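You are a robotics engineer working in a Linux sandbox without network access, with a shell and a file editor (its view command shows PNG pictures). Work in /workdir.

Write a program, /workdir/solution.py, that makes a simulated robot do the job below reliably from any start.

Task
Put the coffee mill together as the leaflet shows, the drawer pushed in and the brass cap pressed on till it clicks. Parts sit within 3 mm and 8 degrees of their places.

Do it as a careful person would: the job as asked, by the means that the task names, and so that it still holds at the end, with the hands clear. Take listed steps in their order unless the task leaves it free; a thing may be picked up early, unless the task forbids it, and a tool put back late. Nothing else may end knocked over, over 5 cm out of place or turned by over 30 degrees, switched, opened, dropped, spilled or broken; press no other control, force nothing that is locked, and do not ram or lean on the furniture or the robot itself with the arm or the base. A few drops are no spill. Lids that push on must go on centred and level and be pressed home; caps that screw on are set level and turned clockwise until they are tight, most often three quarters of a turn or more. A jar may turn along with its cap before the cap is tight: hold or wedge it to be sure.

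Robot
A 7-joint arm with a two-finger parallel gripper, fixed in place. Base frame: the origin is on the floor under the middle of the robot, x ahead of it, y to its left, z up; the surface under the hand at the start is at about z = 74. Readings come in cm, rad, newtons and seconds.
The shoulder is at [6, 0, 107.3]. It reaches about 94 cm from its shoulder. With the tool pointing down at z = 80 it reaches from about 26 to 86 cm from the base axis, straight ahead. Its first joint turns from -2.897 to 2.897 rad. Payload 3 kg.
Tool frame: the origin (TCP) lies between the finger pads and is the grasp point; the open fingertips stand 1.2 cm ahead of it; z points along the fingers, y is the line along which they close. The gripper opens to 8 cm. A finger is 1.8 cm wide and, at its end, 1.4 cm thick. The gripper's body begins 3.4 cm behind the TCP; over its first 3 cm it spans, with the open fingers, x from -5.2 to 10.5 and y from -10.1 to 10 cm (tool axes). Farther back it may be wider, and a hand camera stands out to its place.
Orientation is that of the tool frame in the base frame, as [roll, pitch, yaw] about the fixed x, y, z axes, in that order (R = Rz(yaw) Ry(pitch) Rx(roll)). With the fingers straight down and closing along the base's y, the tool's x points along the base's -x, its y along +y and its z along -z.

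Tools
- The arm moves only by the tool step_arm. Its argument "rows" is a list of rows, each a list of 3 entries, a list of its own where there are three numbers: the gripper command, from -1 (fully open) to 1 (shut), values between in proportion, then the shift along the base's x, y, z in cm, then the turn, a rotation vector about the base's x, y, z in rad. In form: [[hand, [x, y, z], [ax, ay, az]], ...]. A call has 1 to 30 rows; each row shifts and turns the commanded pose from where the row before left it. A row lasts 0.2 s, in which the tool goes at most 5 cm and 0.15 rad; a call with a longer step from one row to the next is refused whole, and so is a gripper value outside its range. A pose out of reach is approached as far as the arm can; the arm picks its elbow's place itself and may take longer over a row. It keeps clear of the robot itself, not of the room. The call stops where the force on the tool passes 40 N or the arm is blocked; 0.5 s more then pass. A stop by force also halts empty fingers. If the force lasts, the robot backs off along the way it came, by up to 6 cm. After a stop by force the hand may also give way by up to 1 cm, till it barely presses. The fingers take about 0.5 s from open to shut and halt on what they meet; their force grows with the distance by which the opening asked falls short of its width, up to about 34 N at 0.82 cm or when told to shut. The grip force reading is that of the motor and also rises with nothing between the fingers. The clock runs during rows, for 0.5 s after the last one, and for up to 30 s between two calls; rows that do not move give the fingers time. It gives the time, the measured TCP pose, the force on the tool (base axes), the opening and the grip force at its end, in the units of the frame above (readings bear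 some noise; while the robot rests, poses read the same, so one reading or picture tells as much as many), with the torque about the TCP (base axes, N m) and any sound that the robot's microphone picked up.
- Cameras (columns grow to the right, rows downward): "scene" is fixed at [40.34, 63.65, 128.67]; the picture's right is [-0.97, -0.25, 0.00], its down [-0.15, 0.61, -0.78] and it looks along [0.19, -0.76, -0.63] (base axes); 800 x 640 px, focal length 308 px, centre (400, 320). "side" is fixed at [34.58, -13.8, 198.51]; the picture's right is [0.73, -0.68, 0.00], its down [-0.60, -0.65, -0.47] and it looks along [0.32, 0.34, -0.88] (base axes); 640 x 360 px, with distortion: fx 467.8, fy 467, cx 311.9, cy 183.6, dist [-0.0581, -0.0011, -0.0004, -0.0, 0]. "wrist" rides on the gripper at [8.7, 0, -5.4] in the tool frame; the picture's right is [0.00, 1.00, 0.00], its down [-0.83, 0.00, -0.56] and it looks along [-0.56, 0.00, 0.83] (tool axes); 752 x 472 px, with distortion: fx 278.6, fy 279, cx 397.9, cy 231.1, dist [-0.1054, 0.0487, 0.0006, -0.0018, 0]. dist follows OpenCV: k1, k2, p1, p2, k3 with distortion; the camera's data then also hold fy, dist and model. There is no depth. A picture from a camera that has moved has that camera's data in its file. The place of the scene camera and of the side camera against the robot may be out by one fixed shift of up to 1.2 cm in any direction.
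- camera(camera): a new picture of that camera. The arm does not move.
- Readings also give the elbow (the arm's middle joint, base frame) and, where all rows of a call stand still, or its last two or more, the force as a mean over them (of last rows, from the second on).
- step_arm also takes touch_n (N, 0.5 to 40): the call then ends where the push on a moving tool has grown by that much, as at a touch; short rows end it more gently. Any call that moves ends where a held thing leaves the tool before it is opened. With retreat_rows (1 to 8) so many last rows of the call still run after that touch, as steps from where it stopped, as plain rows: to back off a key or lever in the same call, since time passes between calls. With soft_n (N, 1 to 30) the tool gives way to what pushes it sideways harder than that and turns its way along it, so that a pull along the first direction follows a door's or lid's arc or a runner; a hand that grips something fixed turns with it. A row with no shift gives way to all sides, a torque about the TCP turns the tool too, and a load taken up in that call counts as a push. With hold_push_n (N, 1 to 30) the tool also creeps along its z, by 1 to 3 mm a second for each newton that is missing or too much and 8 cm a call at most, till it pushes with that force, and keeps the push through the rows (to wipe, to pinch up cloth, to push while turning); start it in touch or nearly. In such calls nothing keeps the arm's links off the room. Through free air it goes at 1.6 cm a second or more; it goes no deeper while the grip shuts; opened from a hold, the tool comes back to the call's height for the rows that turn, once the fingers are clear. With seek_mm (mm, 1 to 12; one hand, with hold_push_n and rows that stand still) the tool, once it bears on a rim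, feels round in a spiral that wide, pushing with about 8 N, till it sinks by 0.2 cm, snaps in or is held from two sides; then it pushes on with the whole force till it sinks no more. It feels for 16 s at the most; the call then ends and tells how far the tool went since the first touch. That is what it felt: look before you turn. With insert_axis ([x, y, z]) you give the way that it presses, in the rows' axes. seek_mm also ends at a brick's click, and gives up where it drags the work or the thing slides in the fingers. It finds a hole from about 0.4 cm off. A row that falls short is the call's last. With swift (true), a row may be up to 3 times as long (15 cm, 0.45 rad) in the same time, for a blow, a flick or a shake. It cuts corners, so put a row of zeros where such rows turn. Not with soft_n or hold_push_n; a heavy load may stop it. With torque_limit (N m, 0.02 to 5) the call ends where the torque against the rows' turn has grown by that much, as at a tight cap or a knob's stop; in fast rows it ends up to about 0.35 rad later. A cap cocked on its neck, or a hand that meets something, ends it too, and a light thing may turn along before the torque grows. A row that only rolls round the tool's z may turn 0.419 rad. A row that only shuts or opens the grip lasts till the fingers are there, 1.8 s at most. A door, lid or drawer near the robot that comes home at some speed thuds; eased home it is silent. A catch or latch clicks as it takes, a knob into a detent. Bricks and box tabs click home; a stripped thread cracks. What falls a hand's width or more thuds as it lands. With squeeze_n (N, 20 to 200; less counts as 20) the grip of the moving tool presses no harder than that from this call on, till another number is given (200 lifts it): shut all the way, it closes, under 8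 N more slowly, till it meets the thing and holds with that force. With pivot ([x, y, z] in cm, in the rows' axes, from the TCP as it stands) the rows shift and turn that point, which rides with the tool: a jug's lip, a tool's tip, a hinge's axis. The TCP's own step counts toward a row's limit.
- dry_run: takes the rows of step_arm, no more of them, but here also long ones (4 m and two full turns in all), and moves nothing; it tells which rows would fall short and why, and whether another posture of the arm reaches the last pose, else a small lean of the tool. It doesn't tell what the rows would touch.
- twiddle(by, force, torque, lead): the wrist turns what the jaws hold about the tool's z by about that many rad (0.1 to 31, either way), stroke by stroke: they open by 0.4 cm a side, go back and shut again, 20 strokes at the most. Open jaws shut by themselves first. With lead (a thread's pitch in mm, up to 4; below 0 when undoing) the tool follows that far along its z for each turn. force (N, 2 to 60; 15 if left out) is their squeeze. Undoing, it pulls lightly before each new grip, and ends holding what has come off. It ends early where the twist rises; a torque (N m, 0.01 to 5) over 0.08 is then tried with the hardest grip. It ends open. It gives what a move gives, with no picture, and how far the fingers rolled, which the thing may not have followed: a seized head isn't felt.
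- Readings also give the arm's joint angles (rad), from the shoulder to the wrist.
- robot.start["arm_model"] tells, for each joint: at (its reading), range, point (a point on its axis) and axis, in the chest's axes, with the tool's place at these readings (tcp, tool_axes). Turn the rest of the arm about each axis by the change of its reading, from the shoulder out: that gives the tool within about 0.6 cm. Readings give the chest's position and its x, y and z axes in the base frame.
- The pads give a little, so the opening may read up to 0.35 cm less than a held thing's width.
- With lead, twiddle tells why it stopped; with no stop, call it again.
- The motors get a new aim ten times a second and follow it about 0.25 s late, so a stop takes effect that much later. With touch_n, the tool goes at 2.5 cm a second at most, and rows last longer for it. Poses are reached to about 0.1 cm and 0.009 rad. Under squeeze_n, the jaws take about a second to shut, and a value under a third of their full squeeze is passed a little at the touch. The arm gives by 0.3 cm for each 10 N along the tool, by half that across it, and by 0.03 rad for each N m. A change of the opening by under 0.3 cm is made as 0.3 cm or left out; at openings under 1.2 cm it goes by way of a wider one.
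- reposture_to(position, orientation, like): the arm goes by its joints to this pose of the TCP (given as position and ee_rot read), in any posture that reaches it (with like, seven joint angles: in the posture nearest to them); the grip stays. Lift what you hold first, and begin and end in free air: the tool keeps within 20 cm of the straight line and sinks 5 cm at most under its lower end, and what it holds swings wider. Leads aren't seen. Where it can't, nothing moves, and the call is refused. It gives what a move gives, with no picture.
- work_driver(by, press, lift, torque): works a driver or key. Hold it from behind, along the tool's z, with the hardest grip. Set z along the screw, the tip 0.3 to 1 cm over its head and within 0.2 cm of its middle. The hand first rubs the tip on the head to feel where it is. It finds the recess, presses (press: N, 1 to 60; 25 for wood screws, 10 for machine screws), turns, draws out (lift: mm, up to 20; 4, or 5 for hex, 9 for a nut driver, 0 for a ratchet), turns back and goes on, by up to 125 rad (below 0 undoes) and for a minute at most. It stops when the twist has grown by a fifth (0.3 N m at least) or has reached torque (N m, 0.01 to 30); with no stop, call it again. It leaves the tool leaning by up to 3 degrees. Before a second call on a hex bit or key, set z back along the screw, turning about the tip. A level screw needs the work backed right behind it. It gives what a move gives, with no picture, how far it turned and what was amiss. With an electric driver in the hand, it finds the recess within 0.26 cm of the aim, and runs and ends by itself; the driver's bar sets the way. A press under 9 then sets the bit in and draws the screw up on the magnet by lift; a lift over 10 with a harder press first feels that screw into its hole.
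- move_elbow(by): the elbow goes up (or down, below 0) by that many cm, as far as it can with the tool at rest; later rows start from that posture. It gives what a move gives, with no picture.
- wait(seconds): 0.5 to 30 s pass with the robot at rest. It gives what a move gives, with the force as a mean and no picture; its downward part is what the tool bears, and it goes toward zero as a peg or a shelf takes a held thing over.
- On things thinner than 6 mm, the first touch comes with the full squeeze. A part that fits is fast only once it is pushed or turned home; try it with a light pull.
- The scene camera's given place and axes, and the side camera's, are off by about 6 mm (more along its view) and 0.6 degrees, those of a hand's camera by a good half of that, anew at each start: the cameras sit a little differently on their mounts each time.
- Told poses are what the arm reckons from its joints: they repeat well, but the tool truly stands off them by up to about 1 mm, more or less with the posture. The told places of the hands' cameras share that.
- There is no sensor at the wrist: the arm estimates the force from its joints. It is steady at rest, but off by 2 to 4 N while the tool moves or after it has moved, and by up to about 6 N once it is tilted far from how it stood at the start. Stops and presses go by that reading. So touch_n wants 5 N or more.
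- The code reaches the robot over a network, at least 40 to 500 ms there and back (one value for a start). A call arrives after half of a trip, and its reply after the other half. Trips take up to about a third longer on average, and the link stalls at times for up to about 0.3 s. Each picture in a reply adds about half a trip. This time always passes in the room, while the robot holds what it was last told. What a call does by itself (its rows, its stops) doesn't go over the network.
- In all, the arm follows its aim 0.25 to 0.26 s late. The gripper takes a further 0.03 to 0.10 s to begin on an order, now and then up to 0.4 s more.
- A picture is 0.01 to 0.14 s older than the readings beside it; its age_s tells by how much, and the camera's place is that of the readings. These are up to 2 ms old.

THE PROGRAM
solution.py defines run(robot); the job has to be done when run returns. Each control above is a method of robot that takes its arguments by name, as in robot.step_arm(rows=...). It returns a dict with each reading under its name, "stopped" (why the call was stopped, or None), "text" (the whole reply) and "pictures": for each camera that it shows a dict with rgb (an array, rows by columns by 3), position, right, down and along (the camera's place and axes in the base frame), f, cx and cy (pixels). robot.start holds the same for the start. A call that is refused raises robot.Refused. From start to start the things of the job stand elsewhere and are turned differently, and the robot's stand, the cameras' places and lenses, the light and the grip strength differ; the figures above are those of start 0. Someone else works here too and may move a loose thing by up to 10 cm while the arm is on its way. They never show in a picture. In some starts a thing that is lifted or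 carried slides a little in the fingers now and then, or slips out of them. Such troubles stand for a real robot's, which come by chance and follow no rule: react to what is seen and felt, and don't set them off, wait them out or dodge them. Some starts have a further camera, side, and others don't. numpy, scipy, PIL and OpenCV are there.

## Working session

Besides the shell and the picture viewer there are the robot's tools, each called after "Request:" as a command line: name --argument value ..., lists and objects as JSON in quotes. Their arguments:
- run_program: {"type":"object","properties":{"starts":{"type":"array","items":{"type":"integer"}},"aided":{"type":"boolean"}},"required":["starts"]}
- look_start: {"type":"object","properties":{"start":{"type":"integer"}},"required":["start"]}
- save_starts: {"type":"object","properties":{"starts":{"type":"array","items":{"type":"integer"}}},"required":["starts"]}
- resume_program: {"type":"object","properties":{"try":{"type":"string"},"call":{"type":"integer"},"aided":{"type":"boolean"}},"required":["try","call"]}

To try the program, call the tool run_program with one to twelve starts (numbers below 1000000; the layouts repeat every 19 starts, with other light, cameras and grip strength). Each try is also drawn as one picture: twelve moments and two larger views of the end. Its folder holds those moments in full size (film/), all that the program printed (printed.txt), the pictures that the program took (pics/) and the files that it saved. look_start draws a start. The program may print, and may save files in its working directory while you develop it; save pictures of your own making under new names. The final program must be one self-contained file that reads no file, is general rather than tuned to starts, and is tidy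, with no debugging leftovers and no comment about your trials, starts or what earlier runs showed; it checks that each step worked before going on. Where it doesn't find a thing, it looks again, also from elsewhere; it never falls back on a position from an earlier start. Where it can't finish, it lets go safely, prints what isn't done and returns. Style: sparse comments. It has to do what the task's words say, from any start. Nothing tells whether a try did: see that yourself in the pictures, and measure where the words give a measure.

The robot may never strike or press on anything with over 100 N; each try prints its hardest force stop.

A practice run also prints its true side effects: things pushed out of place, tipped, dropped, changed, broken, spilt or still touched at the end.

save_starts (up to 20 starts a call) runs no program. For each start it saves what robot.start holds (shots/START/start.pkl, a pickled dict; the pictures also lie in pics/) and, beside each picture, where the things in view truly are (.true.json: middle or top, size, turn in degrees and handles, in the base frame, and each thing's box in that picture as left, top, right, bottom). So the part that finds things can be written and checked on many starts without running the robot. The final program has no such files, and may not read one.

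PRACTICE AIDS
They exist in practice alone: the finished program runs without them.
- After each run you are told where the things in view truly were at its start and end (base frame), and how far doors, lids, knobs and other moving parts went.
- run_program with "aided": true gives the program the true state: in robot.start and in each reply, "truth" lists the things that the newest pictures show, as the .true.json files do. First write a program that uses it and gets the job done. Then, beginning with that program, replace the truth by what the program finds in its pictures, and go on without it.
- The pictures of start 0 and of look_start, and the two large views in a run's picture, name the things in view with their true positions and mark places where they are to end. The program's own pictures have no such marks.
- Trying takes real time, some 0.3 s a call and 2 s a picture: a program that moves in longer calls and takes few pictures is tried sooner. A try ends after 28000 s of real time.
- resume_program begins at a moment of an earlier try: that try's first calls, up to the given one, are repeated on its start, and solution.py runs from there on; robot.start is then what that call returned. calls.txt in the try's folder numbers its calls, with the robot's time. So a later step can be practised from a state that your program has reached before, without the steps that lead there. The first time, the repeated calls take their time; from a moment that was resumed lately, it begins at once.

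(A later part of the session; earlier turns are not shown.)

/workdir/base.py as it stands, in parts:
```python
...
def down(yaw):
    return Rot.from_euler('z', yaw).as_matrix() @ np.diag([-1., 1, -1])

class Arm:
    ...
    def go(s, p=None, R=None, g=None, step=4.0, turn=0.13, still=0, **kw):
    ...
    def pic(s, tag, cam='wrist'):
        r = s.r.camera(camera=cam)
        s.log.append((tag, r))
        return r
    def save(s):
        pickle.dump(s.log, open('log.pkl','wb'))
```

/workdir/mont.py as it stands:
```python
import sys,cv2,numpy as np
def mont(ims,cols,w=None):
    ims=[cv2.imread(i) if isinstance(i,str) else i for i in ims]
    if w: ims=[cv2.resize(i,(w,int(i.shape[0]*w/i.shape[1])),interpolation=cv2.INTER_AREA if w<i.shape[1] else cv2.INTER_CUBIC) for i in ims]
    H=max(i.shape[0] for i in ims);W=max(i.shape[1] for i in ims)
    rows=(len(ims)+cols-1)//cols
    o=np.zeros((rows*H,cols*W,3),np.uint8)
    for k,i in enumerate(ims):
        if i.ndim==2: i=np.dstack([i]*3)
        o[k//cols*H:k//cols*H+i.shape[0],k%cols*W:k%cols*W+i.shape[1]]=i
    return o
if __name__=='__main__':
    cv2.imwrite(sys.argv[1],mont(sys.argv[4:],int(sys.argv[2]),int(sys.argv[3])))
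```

View /workdir/v/a.png

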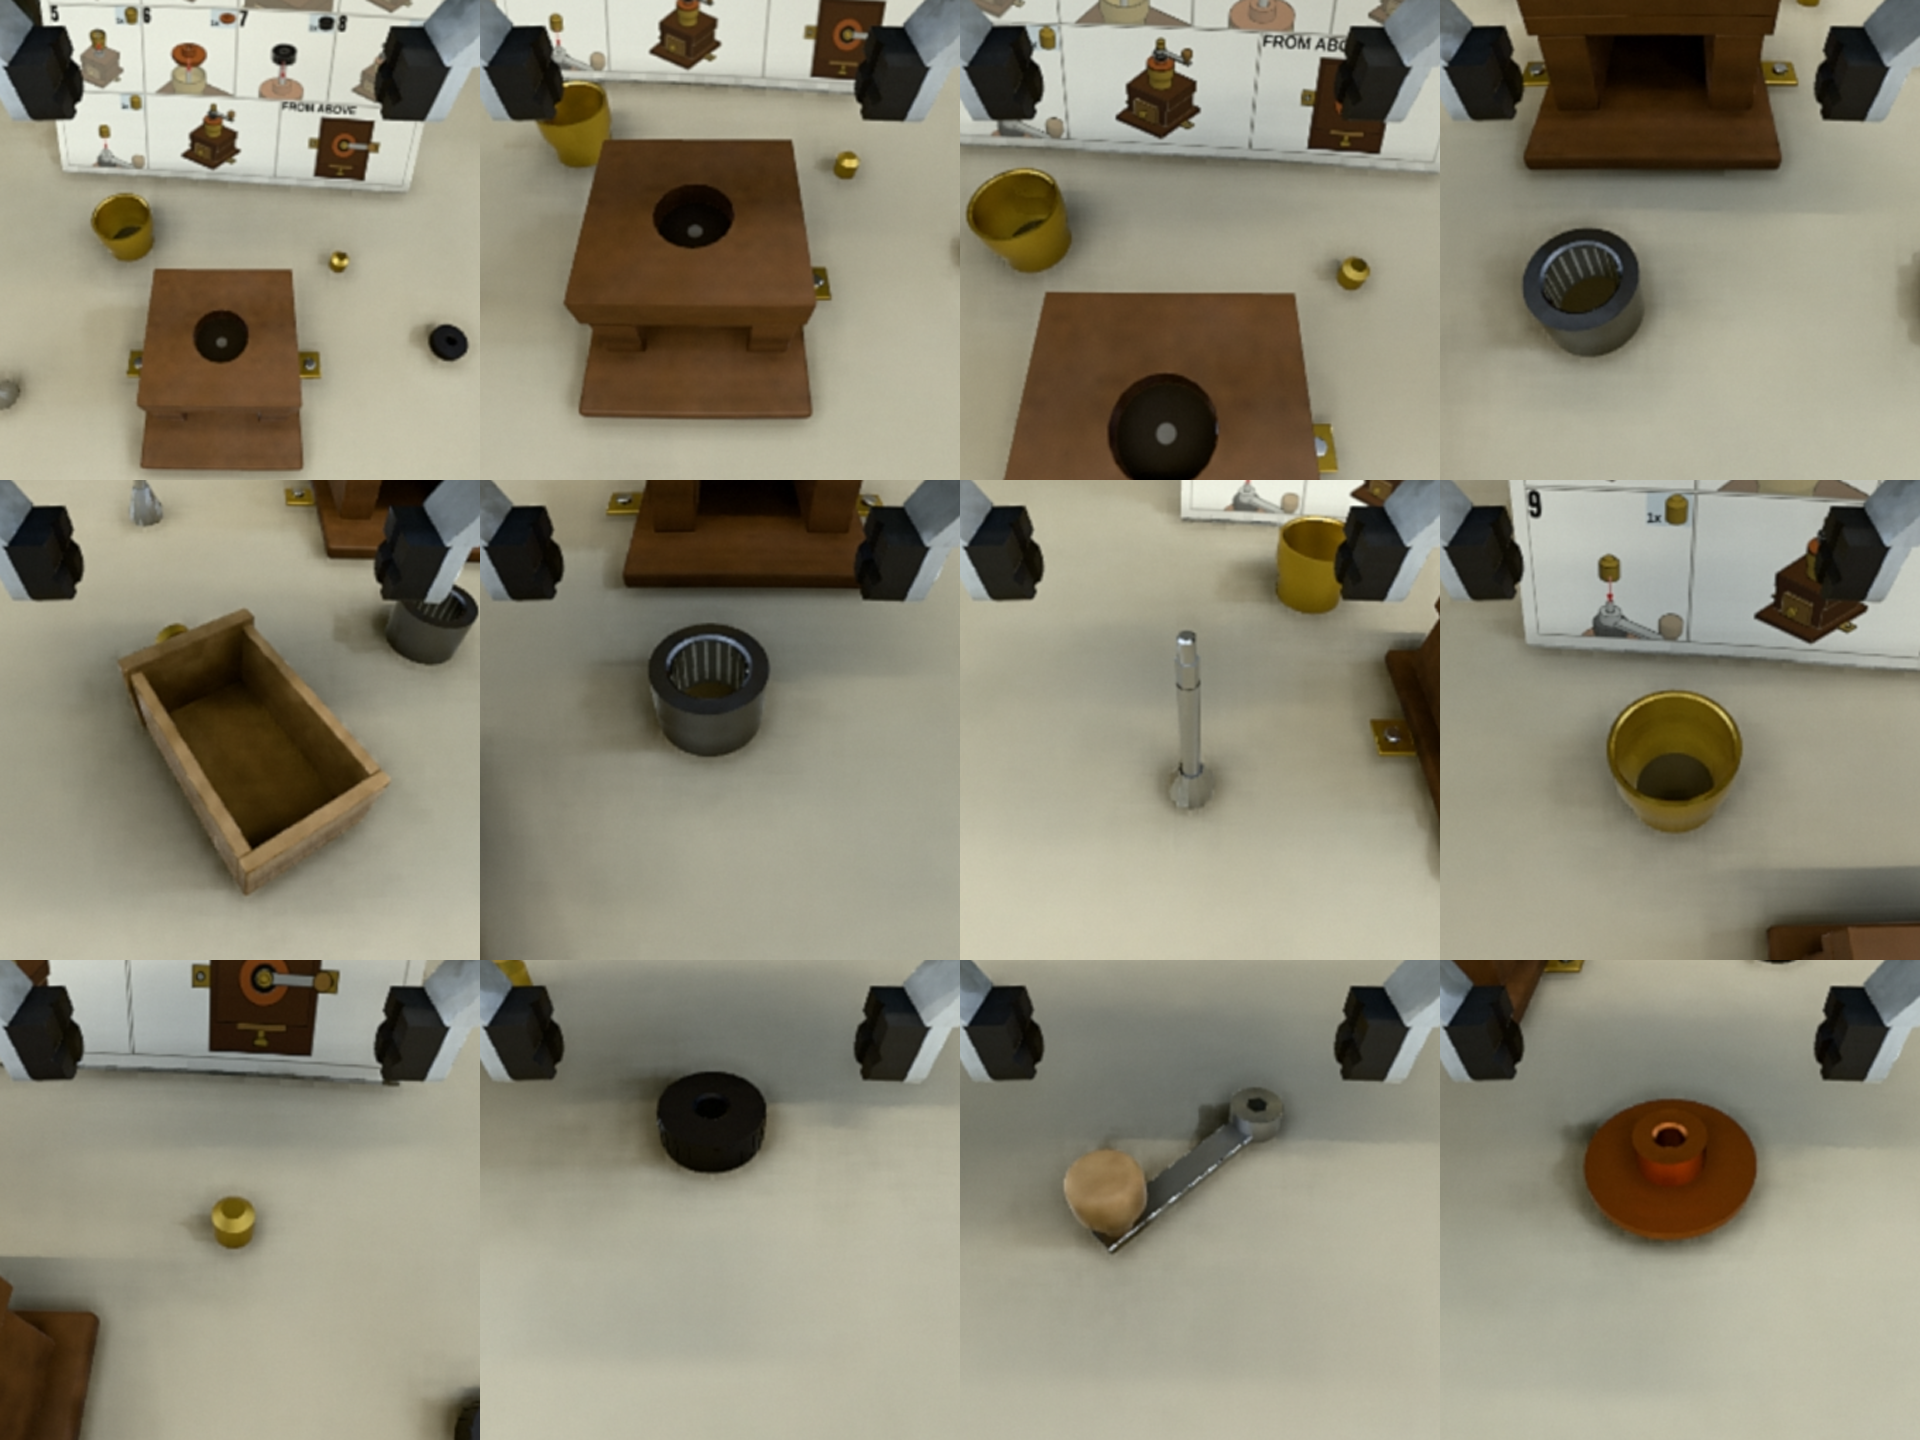

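```bash
cd /workdir; python3 - <<'E'
s=open('base.py').read()
s=s.replace("s.log.append((tag, r))","r['last']={k:v for k,v in s.last.items() if k!='pictures'}; s.log.append((tag, r))")
s+='''
def lean(yaw, t):
    return Rot.from_euler('z', yaw).as_matrix() @ Rot.from_euler('y', -t).as_matrix() @ np.diag([-1., 1, -1])
def viewpose(target, yaw, t, dist):
    R = lean(yaw, t)
    return np.array(target) - R @ (np.array([8.7,0,-5.4]) + dist*np.array([-.56,0,.83])), R
'''
open('base.py','w').write(s)
E
cat base.py > solution.py; cat >> solution.py <<'E'
def run(robot):
    a = Arm(robot)
    a.go([60,-10,104], down(0))
    M=[61,-10.3,80]
    for yaw,t,d in ((0,0,22),(0,.45,22),(0,-.4,22),(.8,.45,23),(1.57,.45,23),(1.57,0,22),(2.6,0,22),(2.6,.3,22),(0.5,0,26),(-.8,.45,23),(-1.57,.45,23),(-1.57,0,22),(-2.1,0,22)):
        p,R=viewpose(M,yaw,t,d); a.go(a.p*[1,1,0]+[0,0,96]); a.go(p*[1,1,0]+[0,0,96],R); a.go(p,R,still=1); a.pic(f'mill_{yaw}_{t}')
    a.go(a.p*[1,1,0]+[0,0,98]); a.go([50,-10,98],down(0))
    P=dict(drawer=([38.5,3.5,76],19),ring=([45.7,-7,75.5],16),shaft=([58.4,10.2,82],17),hopper=([74.7,1.4,76.5],18),cap=([71.9,-20.5,75],15),collar=([63.2,-29.7,74.6],14),crank=([50.5,-43.2,75],15),cover=([44.9,-23.3,75],14))
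    for n,(c,d) in P.items():
        for yaw,t in ((0,0),(1.57,0),(-1.57,0),(0,-.35),(0,.3)):
            if n in('hopper','cap'):
                if t>0: continue
                d=20
            if n=='ring' and t<0: continue
            p,R=viewpose(c,yaw,t,d)
            a.go(a.p*[1,1,0]+[0,0,94]); a.go(p*[1,1,0]+[0,0,94],R); a.go(p,R,still=1); a.pic(f'{n}_{yaw}_{t}')
    a.go(a.p*[1,1,0]+[0,0,100]); a.go([70,-10,104],down(0))
    for z,x in ((103,87),(95,82),(88,78)):
        for y in (-2,-18):
            a.go([x,y,z],lean(0,.35),still=1); a.pic(f'leaf_{z}_{y}')
    a.go([70,-10,104],down(0))
    a.go([50,-35,100],down(0))
    for g in (-1,0,1):
        a.go(g=g,still=3); a.pic(f'fing_{g}')
    a.go(g=-1)
    for yaw in (0,-1.0,-2.0,1.0):
        a.go([55,-35,110],down(yaw)); a.pic(f'hand_{yaw}','scene')
    a.save()
E
```

```text
(no output)
```

Request:
run_program --starts '[5]' --aided true

```text
start 5: the program ran to its end; ended at 353 s after 234 calls; force stops 0; side effects: none; picture: runs/004_start5/film.png
truly, at the start (base frame, cm): mill drawer middle [38.5, 3.5, 76.0], turned 121.0 degrees; ring burr middle [45.7, -7.0, 75.3], turned 86.0 degrees; burr shaft middle [58.4, 10.2, 79.5], turned -114.0 degrees; brass hopper middle [74.7, 1.4, 76.3], turned 39.0 degrees; copper cover middle [44.9, -23.3, 75.0], turned 106.0 degrees; black collar middle [63.2, -29.7, 74.6], turned -160.0 degrees; crank middle [50.5, -43.2, 75.5], turned 135.0 degrees; brass cap middle [71.9, -20.5, 74.9], turned -34.0 degrees
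truly, at the end (base frame, cm): mill drawer middle [38.5, 3.5, 76.0], turned 121.0 degrees; ring burr middle [45.7, -7.0, 75.3], turned 86.0 degrees; burr shaft middle [58.4, 10.2, 79.5], turned -114.0 degrees; brass hopper middle [74.7, 1.4, 76.3], turned 39.0 degrees; copper cover middle [44.9, -23.3, 75.0], turned 106.0 degrees; black collar middle [63.2, -29.7, 74.6], turned -160.0 degrees; crank middle [50.5, -43.2, 75.5], turned 135.0 degrees; brass cap middle [71.9, -20.5, 74.9], turned -34.0 degrees
```

```bash
cd /workdir; df -h . | tail -1; python3 - <<'E'
import pickle,cv2
from mont import mont
L=dict(pickle.load(open('runs/004_start5/log.pkl','rb')))
im=lambda k: list(L[k]['pictures'].values())[0]['rgb'][:,:,::-1]
ks=[k for k in L if k.startswith('mill')];print(ks)
cv2.imwrite('v/a.png',mont([im(ks[i])[100:340,258:538][::-1,::-1] for i in (1,3,4,7,9,2)],3,560))
cv2.imwrite('v/b.png',mont([im(k)[::-1,::-1] for k in L if k.startswith('leaf')][0:4],2,752))
E
```

```text
/dev/vda        252G  1.6G   80G   2% /
['mill_0_0', 'mill_0_0.45', 'mill_0_-0.4', 'mill_0.8_0.45', 'mill_1.57_0.45', 'mill_1.57_0', 'mill_2.6_0', 'mill_2.6_0.3', 'mill_0.5_0', 'mill_-0.8_0.45', 'mill_-1.57_0.45', 'mill_-1.57_0', 'mill_-2.1_0']
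```

View /workdir/v/a.png

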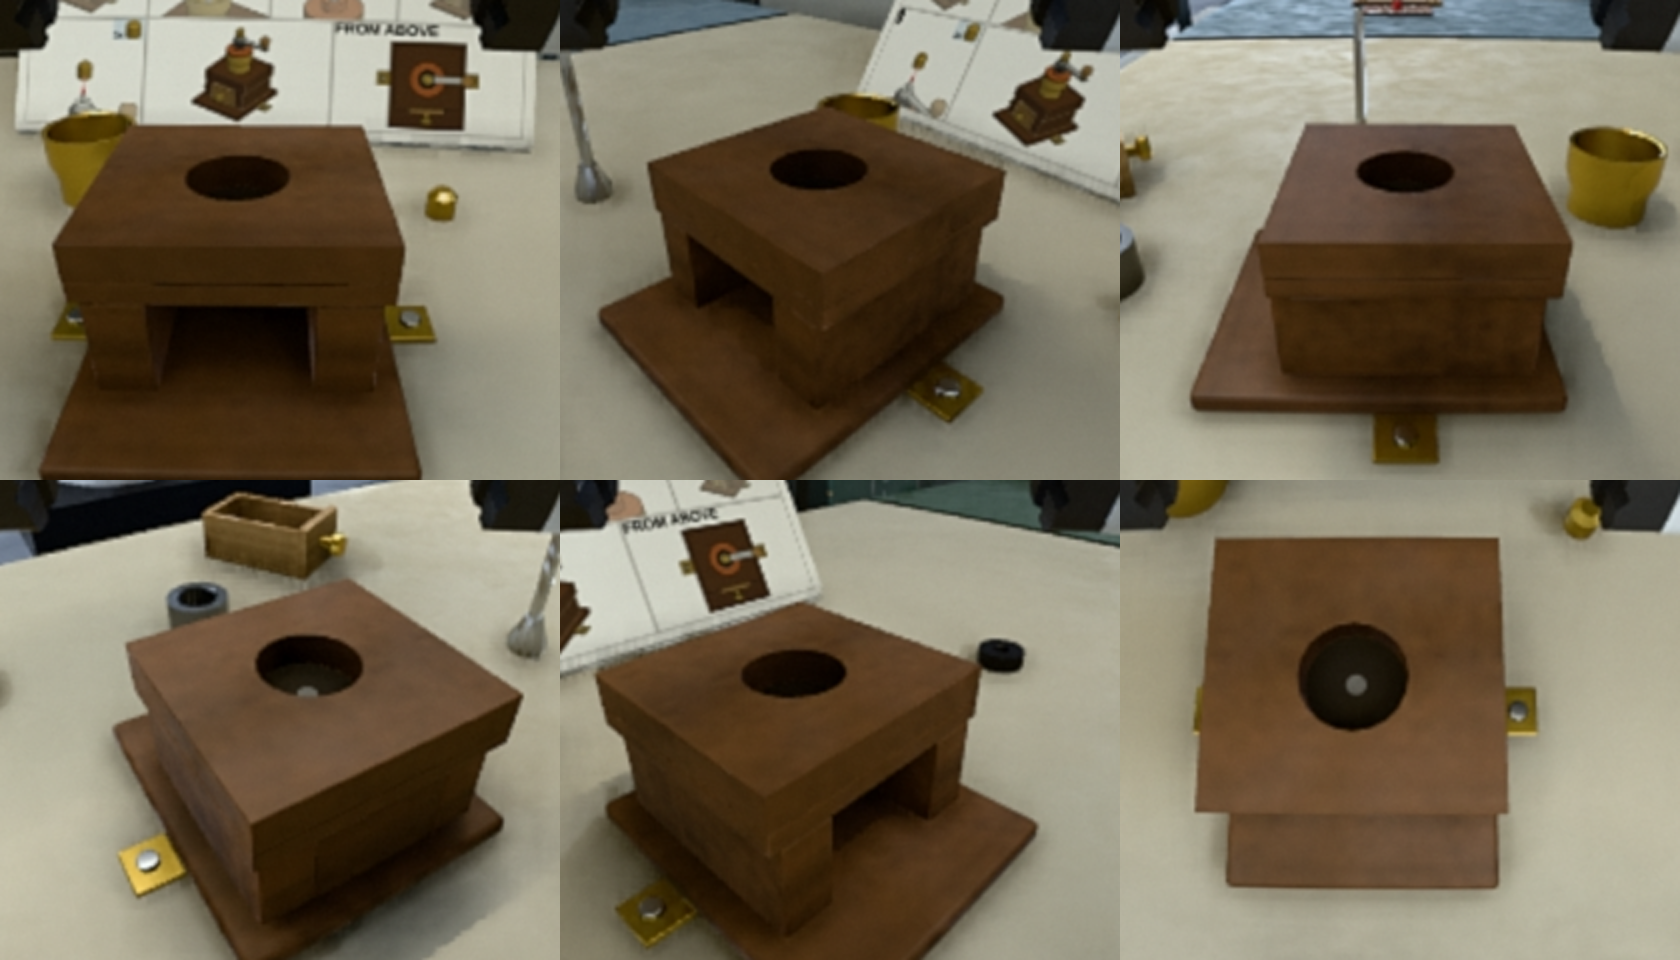

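View /workdir/v/b.png

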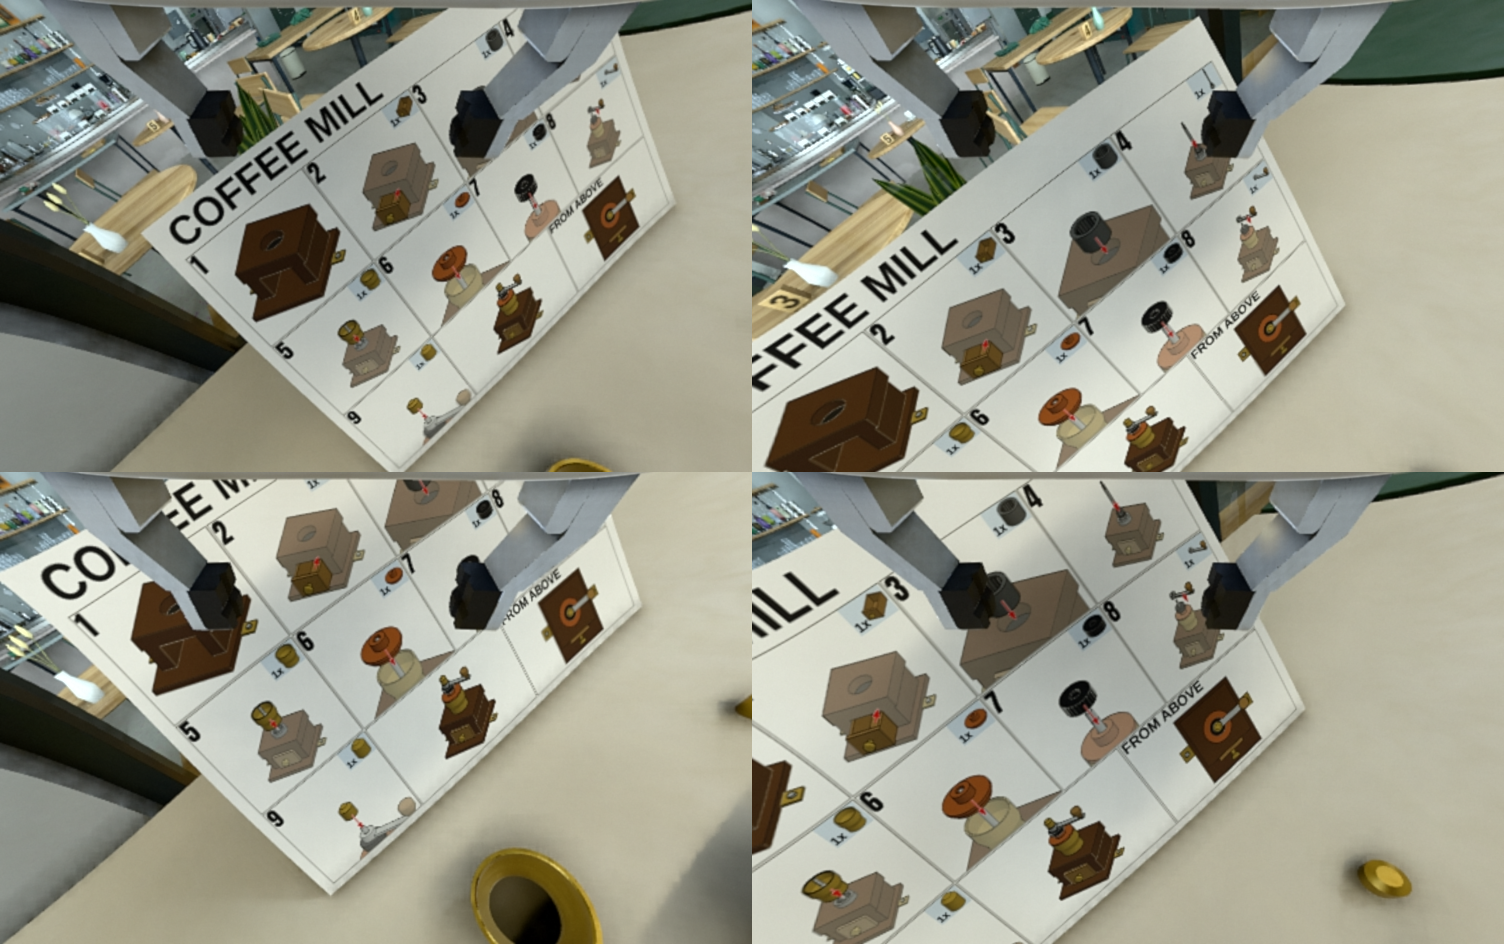

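```bash
cd /workdir; python3 - <<'E'
import pickle,cv2,numpy as np
L=dict(pickle.load(open('runs/004_start5/log.pkl','rb')))
for k,v in L.items():
    l=v['last']; print(k,l['position'],l['ee_rot'],l['joint angles'],l['contact_force'],[x for x in l if x not in ('stopped', 'text', 'clock', 'position', 'ee_rot', 'contact_force', 'wrist_torque', 'opening', 'grasp_force', 'joint angles', 'elbow', "joints allow a turn about the tool's z of", 'chest position', 'chest axes', 'truth')])
E
```

```text
mill_0_0 [57.4, -10.3, 92.88] [3.141, 0.0, -3.141] [-0.005, 0.138, -0.192, 2.3, 0.04, 0.707, -0.227] [-1.5, -0.8, 0.9] []
mill_0_0.45 [52.11, -10.3, 90.05] [-3.14, 0.45, -3.138] [0.326, 0.073, -0.38, 2.608, 1.258, 0.051, -1.299] [0.3, 0.9, -1.0] []
mill_0_-0.4 [62.62, -10.36, 93.25] [-3.14, -0.4, -3.142] [0.026, 0.475, -0.215, 1.74, 0.026, 1.33, -0.195] [-0.9, -0.3, -1.6] []
mill_0.8_0.45 [54.11, -17.28, 90.52] [-3.136, 0.445, -2.344] [-0.218, 0.14, -0.183, 2.405, 0.852, 0.595, -1.911] [1.3, 2.0, -4.4] []
mill_1.57_0.45 [60.93, -20.0, 90.55] [-3.142, 0.448, -1.573] [-0.302, 0.435, -0.166, 1.909, 0.538, 1.084, -2.353] [-0.5, 3.1, -2.6] []
mill_1.57_0 [60.91, -13.93, 92.86] [-3.14, -0.003, -1.573] [-0.061, 0.248, -0.19, 2.149, 0.065, 0.75, -1.862] [0.9, 0.9, -2.7] []
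mill_2.6_0 [64.09, -12.16, 92.86] [3.14, -0.004, -0.546] [-0.152, 0.312, -0.056, 2.046, 0.021, 0.784, -2.815] [-0.7, 0.3, -1.5] []
mill_2.6_0.3 [67.2, -14.06, 91.25] [3.14, 0.3, -0.543] [-0.225, 0.579, -0.03, 1.614, 0.105, 1.239, -2.901] [-2.0, 1.3, -2.6] []
mill_0.5_0 [55.82, -13.17, 96.24] [-3.14, 0.002, -2.641] [0.012, 0.052, -0.271, 2.313, 0.021, 0.777, -0.773] [-0.5, -0.9, -1.3] []
mill_-0.8_0.45 [54.14, -3.43, 90.5] [3.138, 0.454, 2.335] [-0.077, 0.047, -0.023, 2.566, -1.042, 0.332, 1.672] [0.2, -0.4, -1.0] []
mill_-1.57_0.45 [60.97, -0.64, 90.55] [3.138, 0.45, 1.571] [0.283, 0.284, -0.199, 2.173, -0.559, 0.81, 2.075] [1.0, -1.0, 0.9] []
mill_-1.57_0 [60.89, -6.76, 92.84] [-3.14, 0.0, 1.573] [0.063, 0.215, -0.187, 2.196, 0.059, 0.74, 1.405] [-0.9, 0.7, -2.4] []
mill_-2.1_0 [62.83, -7.26, 92.89] [-3.138, 0.0, 1.044] [0.098, 0.267, -0.23, 2.119, 0.089, 0.768, 1.911] [-0.5, -0.4, 0.2] []
drawer_0_0 [36.65, 3.38, 86.41] [-3.14, 0.0, -3.138] [0.155, -0.241, -0.058, 3.012, -0.042, 0.37, 0.134] [-0.5, 1.4, -0.6] []
drawer_1.57_0 [38.56, 1.46, 86.4] [3.14, -0.004, -1.569] [0.473, -0.209, -0.506, 2.953, -0.279, 0.387, -1.337] [-1.0, 1.1, -3.0] []
drawer_-1.57_0 [38.54, 5.46, 86.35] [-3.14, 0.002, 1.574] [-0.091, -0.183, 0.298, 2.944, 0.14, 0.379, 1.639] [0.3, 0.4, -0.4] []
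drawer_0_-0.35 [40.22, 3.46, 86.42] [-3.138, -0.349, 3.136] [0.124, -0.01, -0.033, 2.665, 0.04, 0.836, 0.063] [-1.7, 0.9, 0.9] []
drawer_0_0.3 [35.98, 3.5, 85.35] [3.14, 0.064, 3.14] [0.737, -0.269, -0.838, 3.03, -0.709, 0.297, 0.593] [-0.2, 0.2, -2.5] []
ring_0_0 [47.82, -7.02, 83.38] [-3.14, -0.238, -3.14] [0.862, 0.377, -0.96, 2.47, 0.424, 0.742, -0.457] [-0.6, 1.6, -0.2] []
ring_1.57_0 [48.11, -7.23, 83.44] [3.14, -0.234, -1.573] [1.82, -0.389, -2.035, 2.557, -1.098, 0.654, -0.848] [1.4, -0.4, -0.7] []
ring_-1.57_0 [48.08, -6.69, 83.39] [3.142, -0.236, 1.571] [0.81, 0.307, -0.949, 2.543, 0.881, 0.646, 0.672] [-1.7, 0.8, -2.9] []
ring_0_0.3 [45.46, -7.05, 82.97] [3.14, 0.065, 3.136] [1.881, -0.22, -2.199, 2.724, -0.614, 0.272, 0.264] [-0.3, 0.5, -0.5] []
shaft_0_0 [60.0, 10.21, 90.79] [-3.136, -0.234, 3.14] [0.983, 0.501, -0.866, 2.004, 0.457, 1.093, -0.136] [-0.9, 0.5, -0.9] []
shaft_1.57_0 [60.74, 9.4, 90.72] [3.14, -0.236, -1.576] [0.958, 0.375, -0.752, 2.157, 0.037, 0.763, -1.358] [-2.1, 1.0, -0.8] []
shaft_-1.57_0 [60.75, 11.17, 90.69] [-3.14, -0.235, 1.566] [1.176, 0.522, -1.07, 2.149, 0.918, 0.922, 1.103] [-1.5, 0.6, -3.0] []
shaft_0_-0.35 [62.91, 10.4, 90.46] [-3.142, -0.585, 3.136] [0.707, 0.791, -0.731, 1.513, 0.487, 1.641, -0.138] [-1.6, 0.6, -0.9] []
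shaft_0_0.3 [57.36, 10.39, 90.12] [3.14, 0.063, 3.132] [1.127, 0.288, -0.904, 2.344, 0.386, 0.588, -0.059] [0.5, 0.0, -0.9] []
hopper_0_0 [74.5, 1.61, 87.68] [3.14, -0.234, 3.138] [0.51, 0.923, -0.707, 1.344, 0.557, 1.325, -0.253] [-0.7, 1.4, 0.5] []
hopper_1.57_0 [77.0, -0.9, 87.7] [3.14, -0.234, -1.576] [0.475, 0.817, -0.562, 1.511, 0.206, 0.927, -1.628] [-0.3, 1.1, 1.0] []
hopper_-1.57_0 [77.05, 4.13, 87.74] [-3.14, -0.239, 1.561] [0.6, 0.927, -0.815, 1.463, 0.969, 1.169, 1.107] [-0.7, 0.7, -4.0] []
hopper_0_-0.35 [77.73, 2.6, 87.94] [-3.058, -0.436, 2.437] [0.171, 1.213, -0.531, 0.665, 0.66, 1.765, 0.529] [-1.8, 1.9, -1.4] []
cap_0_0 [70.98, -19.25, 86.22] [2.994, -0.166, 2.505] [0.185, 0.836, -0.667, 1.532, 0.744, 1.154, -0.082] [-0.8, 0.8, -1.9] []
cap_1.57_0 [73.42, -21.68, 86.21] [2.991, -0.164, -2.208] [0.068, 0.939, -0.527, 1.264, 0.332, 1.237, -1.372] [-1.4, -0.2, -1.0] []
cap_-1.57_0 [73.45, -16.7, 86.29] [2.997, -0.164, 0.932] [0.473, 0.871, -0.857, 1.717, 1.035, 0.82, 1.36] [-0.2, 1.5, -1.3] []
cap_0_-0.35 [74.67, -19.04, 86.43] [-3.061, -0.415, 2.349] [-0.089, 1.21, -0.55, 0.716, 0.59, 1.73, 0.321] [0.5, 1.8, -1.8] []
collar_0_0 [65.37, -28.29, 80.86] [2.974, -0.161, 2.422] [0.019, 0.869, -0.616, 1.614, 0.789, 1.049, -0.209] [-1.5, 2.4, -3.0] []
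collar_1.57_0 [64.42, -27.35, 80.89] [2.97, -0.155, -2.291] [0.007, 0.831, -0.504, 1.614, 0.326, 1.012, -1.435] [-1.0, 1.2, -0.3] []
collar_-1.57_0 [64.46, -29.15, 80.84] [2.971, -0.161, 0.853] [0.262, 0.862, -0.782, 1.861, 1.164, 0.693, 1.082] [-1.3, 1.3, -0.8] []
collar_0_-0.35 [67.38, -28.24, 80.2] [-3.065, -0.414, 2.348] [-0.087, 1.126, -0.609, 1.107, 0.583, 1.501, 0.082] [-0.6, 0.4, -2.8] []
collar_0_0.3 [63.48, -28.21, 80.83] [2.775, 0.068, 2.43] [-0.026, 0.719, -0.515, 1.869, 1.089, 0.761, -0.578] [0.5, 2.2, -3.5] []
crank_0_0 [52.06, -41.71, 82.13] [2.972, -0.159, 2.419] [-0.19, 0.791, -0.672, 1.745, 0.737, 1.056, -0.483] [-1.0, 2.2, -2.4] []
crank_1.57_0 [51.86, -41.45, 82.09] [2.971, -0.161, -2.297] [-0.202, 0.733, -0.552, 1.787, 0.271, 0.908, -1.686] [-1.1, 0.8, 0.1] []
crank_-1.57_0 [51.84, -41.98, 82.08] [2.974, -0.162, 0.85] [0.031, 0.787, -0.831, 1.963, 1.171, 0.752, 0.768] [-0.4, 1.6, -1.2] []
crank_0_-0.35 [54.52, -41.69, 81.59] [-3.065, -0.414, 2.347] [-0.22, 0.997, -0.674, 1.374, 0.497, 1.393, -0.188] [-2.4, 2.0, -1.2] []
crank_0_0.3 [50.0, -41.75, 81.88] [2.777, 0.066, 2.428] [-0.283, 0.667, -0.583, 1.936, 1.018, 0.88, -0.831] [0.3, 2.0, -2.1] []
cover_0_0 [47.11, -21.78, 81.21] [2.969, -0.159, 2.417] [0.112, 0.396, -0.6, 2.379, 0.719, 0.681, -0.347] [-0.9, 3.1, -2.7] []
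cover_1.57_0 [46.21, -20.87, 81.2] [2.972, -0.161, -2.295] [0.182, 0.382, -0.595, 2.402, 0.194, 0.642, -1.401] [-1.1, 0.0, -0.9] []
cover_-1.57_0 [46.25, -22.63, 81.26] [2.972, -0.159, 0.848] [0.005, 0.325, -0.389, 2.52, 1.126, 0.229, 0.862] [-0.9, 2.2, -2.6] []
cover_0_-0.35 [49.19, -21.74, 80.59] [-3.065, -0.415, 2.346] [0.087, 0.564, -0.574, 2.105, 0.408, 1.028, 0.007] [-1.1, 1.0, -1.4] []
cover_0_0.3 [45.26, -21.72, 81.25] [2.77, 0.063, 2.424] [0.171, 0.347, -0.668, 2.498, 1.269, 0.585, -0.911] [1.0, 1.4, -1.6] []
leaf_103_-2 [88.28, -0.46, 103.04] [2.741, 0.099, 2.422] [0.182, 0.834, -0.393, 1.066, 0.642, 1.023, 0.384] [-0.7, 0.5, -1.9] []
leaf_103_-18 [88.27, -16.45, 103.02] [2.741, 0.099, 2.422] [-0.11, 0.998, -0.351, 0.75, 0.658, 1.208, 0.258] [0.0, 3.9, -2.8] []
leaf_95_-2 [83.29, -0.44, 95.09] [2.741, 0.101, 2.422] [0.253, 0.717, -0.377, 1.468, 0.723, 0.768, 0.227] [-1.3, 2.2, -1.8] []
leaf_95_-18 [83.28, -16.47, 95.08] [2.741, 0.099, 2.422] [0.012, 0.812, -0.398, 1.295, 0.768, 0.93, 0.04] [-0.4, 1.1, -3.9] []
leaf_88_-2 [79.32, -0.41, 88.09] [2.741, 0.101, 2.422] [0.244, 0.702, -0.312, 1.665, 0.82, 0.593, 0.089] [-0.8, 0.4, -2.4] []
leaf_88_-18 [79.35, -16.43, 88.09] [2.741, 0.099, 2.422] [0.007, 0.78, -0.34, 1.517, 0.838, 0.757, -0.099] [-0.2, 0.8, -3.4] []
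fing_-1 [51.32, -33.47, 100.09] [2.969, -0.159, 2.412] [-0.033, 0.258, -0.698, 1.963, 0.368, 1.168, -0.164] [0.4, 1.7, -1.6] ['mean force']
fing_0 [51.32, -33.47, 100.09] [2.969, -0.159, 2.412] [-0.033, 0.258, -0.698, 1.963, 0.368, 1.168, -0.164] [0.6, 1.7, -1.5] ['mean force']
fing_1 [51.32, -33.47, 100.09] [2.969, -0.159, 2.412] [-0.033, 0.258, -0.698, 1.963, 0.368, 1.168, -0.164] [0.4, 1.7, -1.5] ['mean force']
hand_0 [56.35, -33.46, 110.13] [2.97, -0.157, 2.412] [-0.054, 0.298, -0.677, 1.646, 0.361, 1.431, -0.063] [-1.8, 2.4, -2.8] []
hand_-1.0 [56.36, -33.4, 110.09] [2.97, -0.159, 1.414] [0.138, 0.155, -0.824, 1.876, 0.374, 1.115, 0.906] [-0.3, 2.2, -2.4] []
hand_-2.0 [56.35, -33.44, 110.15] [2.969, -0.164, 0.41] [0.258, 0.047, -0.864, 2.019, 0.106, 0.86, 2.084] [0.1, 1.2, -1.2] []
hand_1.0 [56.33, -33.46, 110.13] [2.972, -0.162, -2.862] [-0.099, 0.358, -0.583, 1.538, 0.162, 1.538, -0.963] [-1.2, 1.7, -1.8] []
```

```bash
cd /workdir; cat > meas.py <<'E'
import pickle, numpy as np, cv2
from scipy.spatial.transform import Rotation as Rot
from scipy.optimize import least_squares
from scipy.ndimage import map_coordinates
from mont import mont
np.set_printoptions(precision=3,suppress=True,linewidth=170)
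def pose(p=(0,0,0),R=np.eye(3)):
    T=np.eye(4);T[:3,:3]=R;T[:3,3]=p;return T
def tw(v): return pose(v[:3],Rot.from_rotvec(v[3:]).as_matrix())
def flat(x,y,z,yaw): return tw([x,y,z,0,0,yaw])
def app(T,P): return np.asarray(P)@T[:3,:3].T+T[:3,3]
class View:
    def __init__(s,pic):
        s.rgb=pic['rgb']; s.f=np.array([pic['f'],pic.get('fy',pic['f'])]); s.c=np.array([pic['cx'],pic['cy']]); s.dist=np.array(pic.get('dist',np.zeros(5)),float)
        R=Rot.from_matrix(np.array([pic['right'],pic['down'],pic['along']]).T).as_matrix()
        s.told=pose(pic['position'],R); s.T=s.told.copy()
        s.img=cv2.GaussianBlur(s.rgb.astype(np.float32),(0,0),0.6)
    def pix(s,Q):
        x=Q[...,0]/Q[...,2];y=Q[...,1]/Q[...,2];r=x*x+y*y;k1,k2,p1,p2,k3=s.dist
        g=1+r*(k1+r*(k2+r*k3))
        return np.stack([x*g+2*p1*x*y+p2*(r+2*x*x),y*g+p1*(r+2*y*y)+2*p2*x*y],-1)*s.f+s.c
    def proj(s,P,T=None):
        return s.pix(app(np.linalg.inv(s.T if T is None else T),P))
    def ray(s,uv):
        K=np.array([[s.f[0],0,s.c[0]],[0,s.f[1],s.c[1]],[0,0,1]])
        n=cv2.undistortPointsIter(np.array(uv,float).reshape(-1,1,2),K,s.dist,None,None,(3,30,1e-9)).reshape(-1,2)
        d=np.c_[n,np.ones(len(n))]@s.T[:3,:3].T
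        return d/np.linalg.norm(d,axis=1)[:,None]
    def onz(s,uv,z):
        d=s.ray(uv);C=s.T[:3,3];return C+d*((z-C[2])/d[:,2])[:,None]
def tri(obs):
    A=np.zeros((3,3));b=np.zeros(3)
    for v,uv in obs:
        d=v.ray([uv])[0];M=np.eye(3)-np.outer(d,d);A+=M;b+=M@v.T[:3,3]
    return np.linalg.solve(A,b)
def lathe(prof,n=48,T=np.eye(4)):
    prof=np.array(prof,float);a=np.arange(n)*2*np.pi/n
    V=np.stack([prof[:,:1]*np.cos(a),prof[:,:1]*np.sin(a),prof[:,1:]+0*a],-1).reshape(-1,3)
    F=[]
    for i in range(len(prof)-1):
        for j in range(n):
            k=(j+1)%n;F+=[(i*n+j,i*n+k,(i+1)*n+k),(i*n+j,(i+1)*n+k,(i+1)*n+j)]
    return app(T,V),np.array(F)
def box(x0,x1,y0,y1,z0,z1):
    V=np.array([[x,y,z] for x in(x0,x1) for y in(y0,y1) for z in(z0,z1)],float)
    Q=[(0,1,3,2),(4,6,7,5),(0,4,5,1),(2,3,7,6),(0,2,6,4),(1,5,7,3)]
    return V,np.array([t for a,b,c,d in Q for t in((a,b,c),(a,c,d))])
def join(parts):
    V=[];F=[];n=0
    for v,f in parts: V.append(v);F.append(f+n);n+=len(v)
    return np.vstack(V),np.vstack(F)
class Mesh:
    def __init__(s,V,F):
        _,first,inv=np.unique(np.round(V,5)+0.0,axis=0,return_index=True,return_inverse=True)
        F=first[inv.ravel()][F]
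        N=np.cross(V[F[:,1]]-V[F[:,0]],V[F[:,2]]-V[F[:,0]]);l=np.linalg.norm(N,axis=1);F=F[l>1e-9];N=N[l>1e-9]/l[l>1e-9,None]
        E={}
        for i,f in enumerate(F):
            for k in range(3): E.setdefault(tuple(sorted((f[k],f[(k+1)%3]))),[]).append(i)
        s.V,s.F,s.N=V,F,N;s.E=np.array(list(E));s.EF=np.array([(f[0],f[-1]) for f in E.values()])
        s.crease=(N[s.EF[:,0]]*N[s.EF[:,1]]).sum(1)<.9
    def edges(s,C,step):
        front=((C-s.V[s.F[:,0]])*s.N).sum(1)>0
        f=front[s.EF];sil=f[:,0]!=f[:,1];use=sil|(s.crease&f[:,0])
        E=s.E[use];sil=sil[use];l=np.linalg.norm(s.V[E[:,1]]-s.V[E[:,0]],axis=1);c=np.cumsum(l)
        t=np.arange(step/2,c[-1],step);i=np.searchsorted(c,t);u=(c[i]-t)/l[i]
        E=E[i];sil=sil[i];P=s.V[E[:,0]]*u[:,None]+s.V[E[:,1]]*(1-u[:,None])
        a,b,cc=(s.V[s.F[front][:,k]]-C for k in range(3));n1,n2,n3=np.cross(a,b),np.cross(b,cc),np.cross(cc,a)
        D=P-C;w1,w2,w3=D@n1.T,D@n2.T,D@n3.T
        hit=(w1<=0)&(w2<=0)&(w3<=0)&((a*n2).sum(1)>(w1+w2+w3)*0.998)
        ok=~hit.any(1)
        return E[ok],u[ok],sil[ok]
def search(v,uv,n,L,minG=2.5):
    t=np.arange(-L-1,L+1.01,.25);q=(uv[:,None]+n[:,None]*t[None,:,None]).astype(np.float32)
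    pr=cv2.remap(v.img,q[...,0],q[...,1],cv2.INTER_CUBIC)
    g=np.linalg.norm(pr[:,4:]-pr[:,:-4],axis=2)/1.73;t=t[2:-2]
    pk=(g[:,1:-1]>=g[:,:-2])&(g[:,1:-1]>g[:,2:])
    sc=pk*np.sqrt(g[:,1:-1])*np.exp(-.5*(t[1:-1]/(L*.8))**2)
    k=sc.argmax(1)+1;i=np.arange(len(k));a,b,c=g[i,k-1],g[i,k],g[i,k+1]
    off=t[k]+.25*.5*(a-c)/np.minimum(a-2*b+c,-1e-6)
    return off,b*(sc.max(1)>0)*(b>minG)
def fingers(uv): return (uv[:,1]>300)&(abs(uv[:,0]-398)>85)|(uv[:,1]>440)
def fit(model,x0,views,free,Ls=(8,5,3,2,2),silonly=False,prior={},mask=fingers,step=.15,quiet=False):
    """model(x)->(V,F); x has X,Y,Z,yaw and c0..c5"""
    x=dict(x0)
    def world(x): 
        V,F=model(x);return app(flat(x['X'],x['Y'],x['Z'],x['yaw']),V),F
    cam=lambda x:tw([x[f'c{i}'] for i in range(6)])
    for L in Ls:
        m=Mesh(*world(x));M=[]
        for v in views:
            v.T=v.told@cam(x);E,u,sil=m.edges(v.T[:3,3],step)
            P=m.V[E[:,0]]*u[:,None]+m.V[E[:,1]]*(1-u[:,None]);uv=v.proj(P);d=v.proj(P+(m.V[E[:,1]]-m.V[E[:,0]])*1e-3)-uv
            n=d[:,::-1]*[1,-1]/np.linalg.norm(d,axis=1)[:,None]
            off,g=search(v,uv,n,L);ok=(g>0)&~mask(uv)&(uv>5).all(1)&(uv<[746,466]).all(1)
            if silonly: ok&=sil
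            M.append((v,E[ok],u[ok],(uv+n*off[:,None])[ok],n[ok],np.minimum(g[ok]/12,1)))
        def res(p,split=False):
            y=dict(x);y.update(zip(free,p));V,_=world(y);c=cam(y)
            r=[((v.proj(V[E[:,0]]*u[:,None]+V[E[:,1]]*(1-u[:,None]),v.told@c)-q)*n).sum(1)*w for v,E,u,q,n,w in M]
            if split: return r
            return np.concatenate(r+[[(y[k]-x0[k])/prior.get(k,1.)*.3 for k in free]])
        if not free: break
        o=least_squares(res,[x[k] for k in free],loss='cauchy',f_scale=L*.15,x_scale='jac',max_nfev=15)
        x.update(zip(free,o.x))
    if free and not quiet:
        print({k:round(float(x[k]),4 if k[0]=='c' or k=='yaw' else 3) for k in free});print('med res',np.array([np.median(abs(r)) for r in res(o.x,True)]))
    return x
def draw(model,x,views,size=480,cols=4,name='v/a.png',step=.15,pad=12,both=False):
    V,F=model(x);m=Mesh(app(flat(x['X'],x['Y'],x['Z'],x['yaw']),V),F);o=[]
    for v in views:
        v.T=v.told@tw([x[f'c{i}'] for i in range(6)]);E,u,sil=m.edges(v.T[:3,3],step)
        uv=v.proj(m.V[E[:,0]]*u[:,None]+m.V[E[:,1]]*(1-u[:,None]));c=(uv.max(0)+uv.min(0))/2;k=size/((uv.max(0)-uv.min(0)).max()+pad)
        A=np.array([[-k,0,size/2+k*c[0]],[0,-k,size/2+k*c[1]]]);im=cv2.warpAffine(v.rgb[:,:,::-1],A,(size,size),flags=cv2.INTER_CUBIC)
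        im=(255*(im/255.)**.7).astype(np.uint8)
        if both:o.append(im.copy())
        for p,s_ in zip(uv@A[:,:2].T+A[:,2],sil): cv2.circle(im,(int(round(p[0])),int(round(p[1]))),1,(0,255,0) if s_ else (255,255,0),-1)
        o.append(im)
    if name: cv2.imwrite(name,mont(o,cols))
    return o
E
cat > m1.py <<'E'
from meas import *
L=dict(pickle.load(open('runs/004_start5/log.pkl','rb')))
W={k:View(r['pictures']['wrist']) for k,r in L.items() if 'wrist' in r['pictures']}
def px(X,Y): return (537.75-(X%560)/2,339.75-(Y%480)/2)
a,b,c,d,e,f=[W[k] for k in ['mill_0_0.45','mill_0.8_0.45','mill_1.57_0.45','mill_2.6_0.3','mill_-0.8_0.45','mill_0_-0.4']]
for n,o in dict(topFR=[(a,404,246),(b,824,272),(c,1258,243),(f,1508,812)],topFL=[(a,54,246),(b,648,163),(c,1305,124),(f,1196,812)],topBR=[(a,365,126),(b,1003,172),(c,1571,242),(f,1498,538)],
  slabFR=[(a,398,305),(c,1268,296)],baseFR=[(c,1191,400),(f,1498,886),(e,1037,824)],baseBR=[(c,1567,400),(b,1003,293)],wallFR=[(a,378,388),(c,1282,374),(b,815,406)],inR=[(a,313,388),(e,903,800)],inL=[(a,158,388),(b,696,307)]).items():
    print(n,tri([(v,px(x,y)) for v,x,y in o]))
E
python3 m1.py
```

```text
topFR [ 56.441 -14.275  81.545]
topFL [56.361 -3.216 81.617]
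topBR [ 66.906 -14.264  81.53 ]
slabFR [ 56.347 -14.306  79.283]
baseFR [ 53.1   -15.054  74.707]
baseBR [ 67.568 -15.031  74.868]
wallFR [ 56.353 -13.997  75.285]
inR [ 57.924 -11.744  74.712]
inL [56.269 -5.858 75.414]
```

```bash
cd /workdir; cat > m1.py <<'E'
from meas import *
L=dict(pickle.load(open('runs/004_start5/log.pkl','rb')))
W={k:View(r['pictures']['wrist']) for k,r in L.items() if 'wrist' in r['pictures']}
L3=dict(pickle.load(open('runs/003_start5/log.pkl','rb')))
W.update({k:View(r['pictures']['wrist']) for k,r in L3.items() if 'wrist' in r['pictures']})
def mill(x):
    g=type('o',(),x)
    return join([box(g.tf,g.tb,-g.tw,g.tw,g.z1,g.z2),box(g.bf,g.bb,-g.bw,g.bw,0,g.z0),box(g.wf,g.wb,g.wi,g.wo,g.z0+.001,g.z1-.001),box(g.wf,g.wb,-g.wo,-g.wi,g.z0+.001,g.z1-.001),lathe([(g.r,g.z2-.2),(g.r,g.z2+.002),(0,g.z2+.002)])])
if __name__=='__main__':
    x=dict(X=61.7,Y=-8.75,Z=74,yaw=0,c0=0,c1=0,c2=0,c3=0,c4=0,c5=0,tf=-5.3,tb=5.2,tw=5.5,z1=5.3,z2=7.6,bf=-8.6,bb=5.9,bw=6.3,z0=1.,wf=-5.2,wb=5,wi=2.9,wo=5.2,r=2.1)
    vs=[W[k] for k in W if k.startswith('mill')]
    C=[f'c{i}' for i in range(6)]
    x=fit(mill,x,vs,['X','Y','yaw']+C,Ls=(10,8,6),prior=dict(c3=.02,c4=.02,c5=.02))
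    x=fit(mill,x,vs,[k for k in x if k!='Z'],Ls=(8,6,4,3,2,2),prior=dict(c3=.02,c4=.02,c5=.02))
    pickle.dump(x,open('mill.pkl','wb'))
    draw(mill,x,[vs[i] for i in (1,3,4,7,9,2)],size=600,cols=3,step=.3)
E
time python3 m1.py
```

```text
{'X': 61.821, 'Y': -8.95, 'yaw': -0.0007, 'c0': -0.2043, 'c1': 0.0419, 'c2': 0.1935, 'c3': -0.0016, 'c4': -0.003, 'c5': -0.0022}
med res [0.39  0.392 0.606 0.622 0.458 0.65  0.51  0.54  0.486 0.427 0.677 0.611 0.561 0.393 1.003 0.723]
{'X': 61.515, 'Y': -8.939, 'yaw': 0.0007, 'c0': -0.2051, 'c1': 0.0232, 'c2': -0.0323, 'c3': -0.0012, 'c4': -0.003, 'c5': -0.0034, 'tf': -4.984, 'tb': 5.58, 'tw': 5.591, 'z1': 5.224, 'z2': 7.592, 'bf': -8.417, 'bb': 6.329, 'bw': 6.334, 'z0': 0.926, 'wf': -4.944, 'wb': 5.184, 'wi': 2.936, 'wo': 5.165, 'r': 2.036}
med res [0.207 0.198 0.225 0.259 0.203 0.227 0.22  0.239 0.208 0.235 0.421 0.261 0.3   0.211 0.192 0.265]
real	0m7.282s
user	0m12.879s
sys	0m0.550s
```

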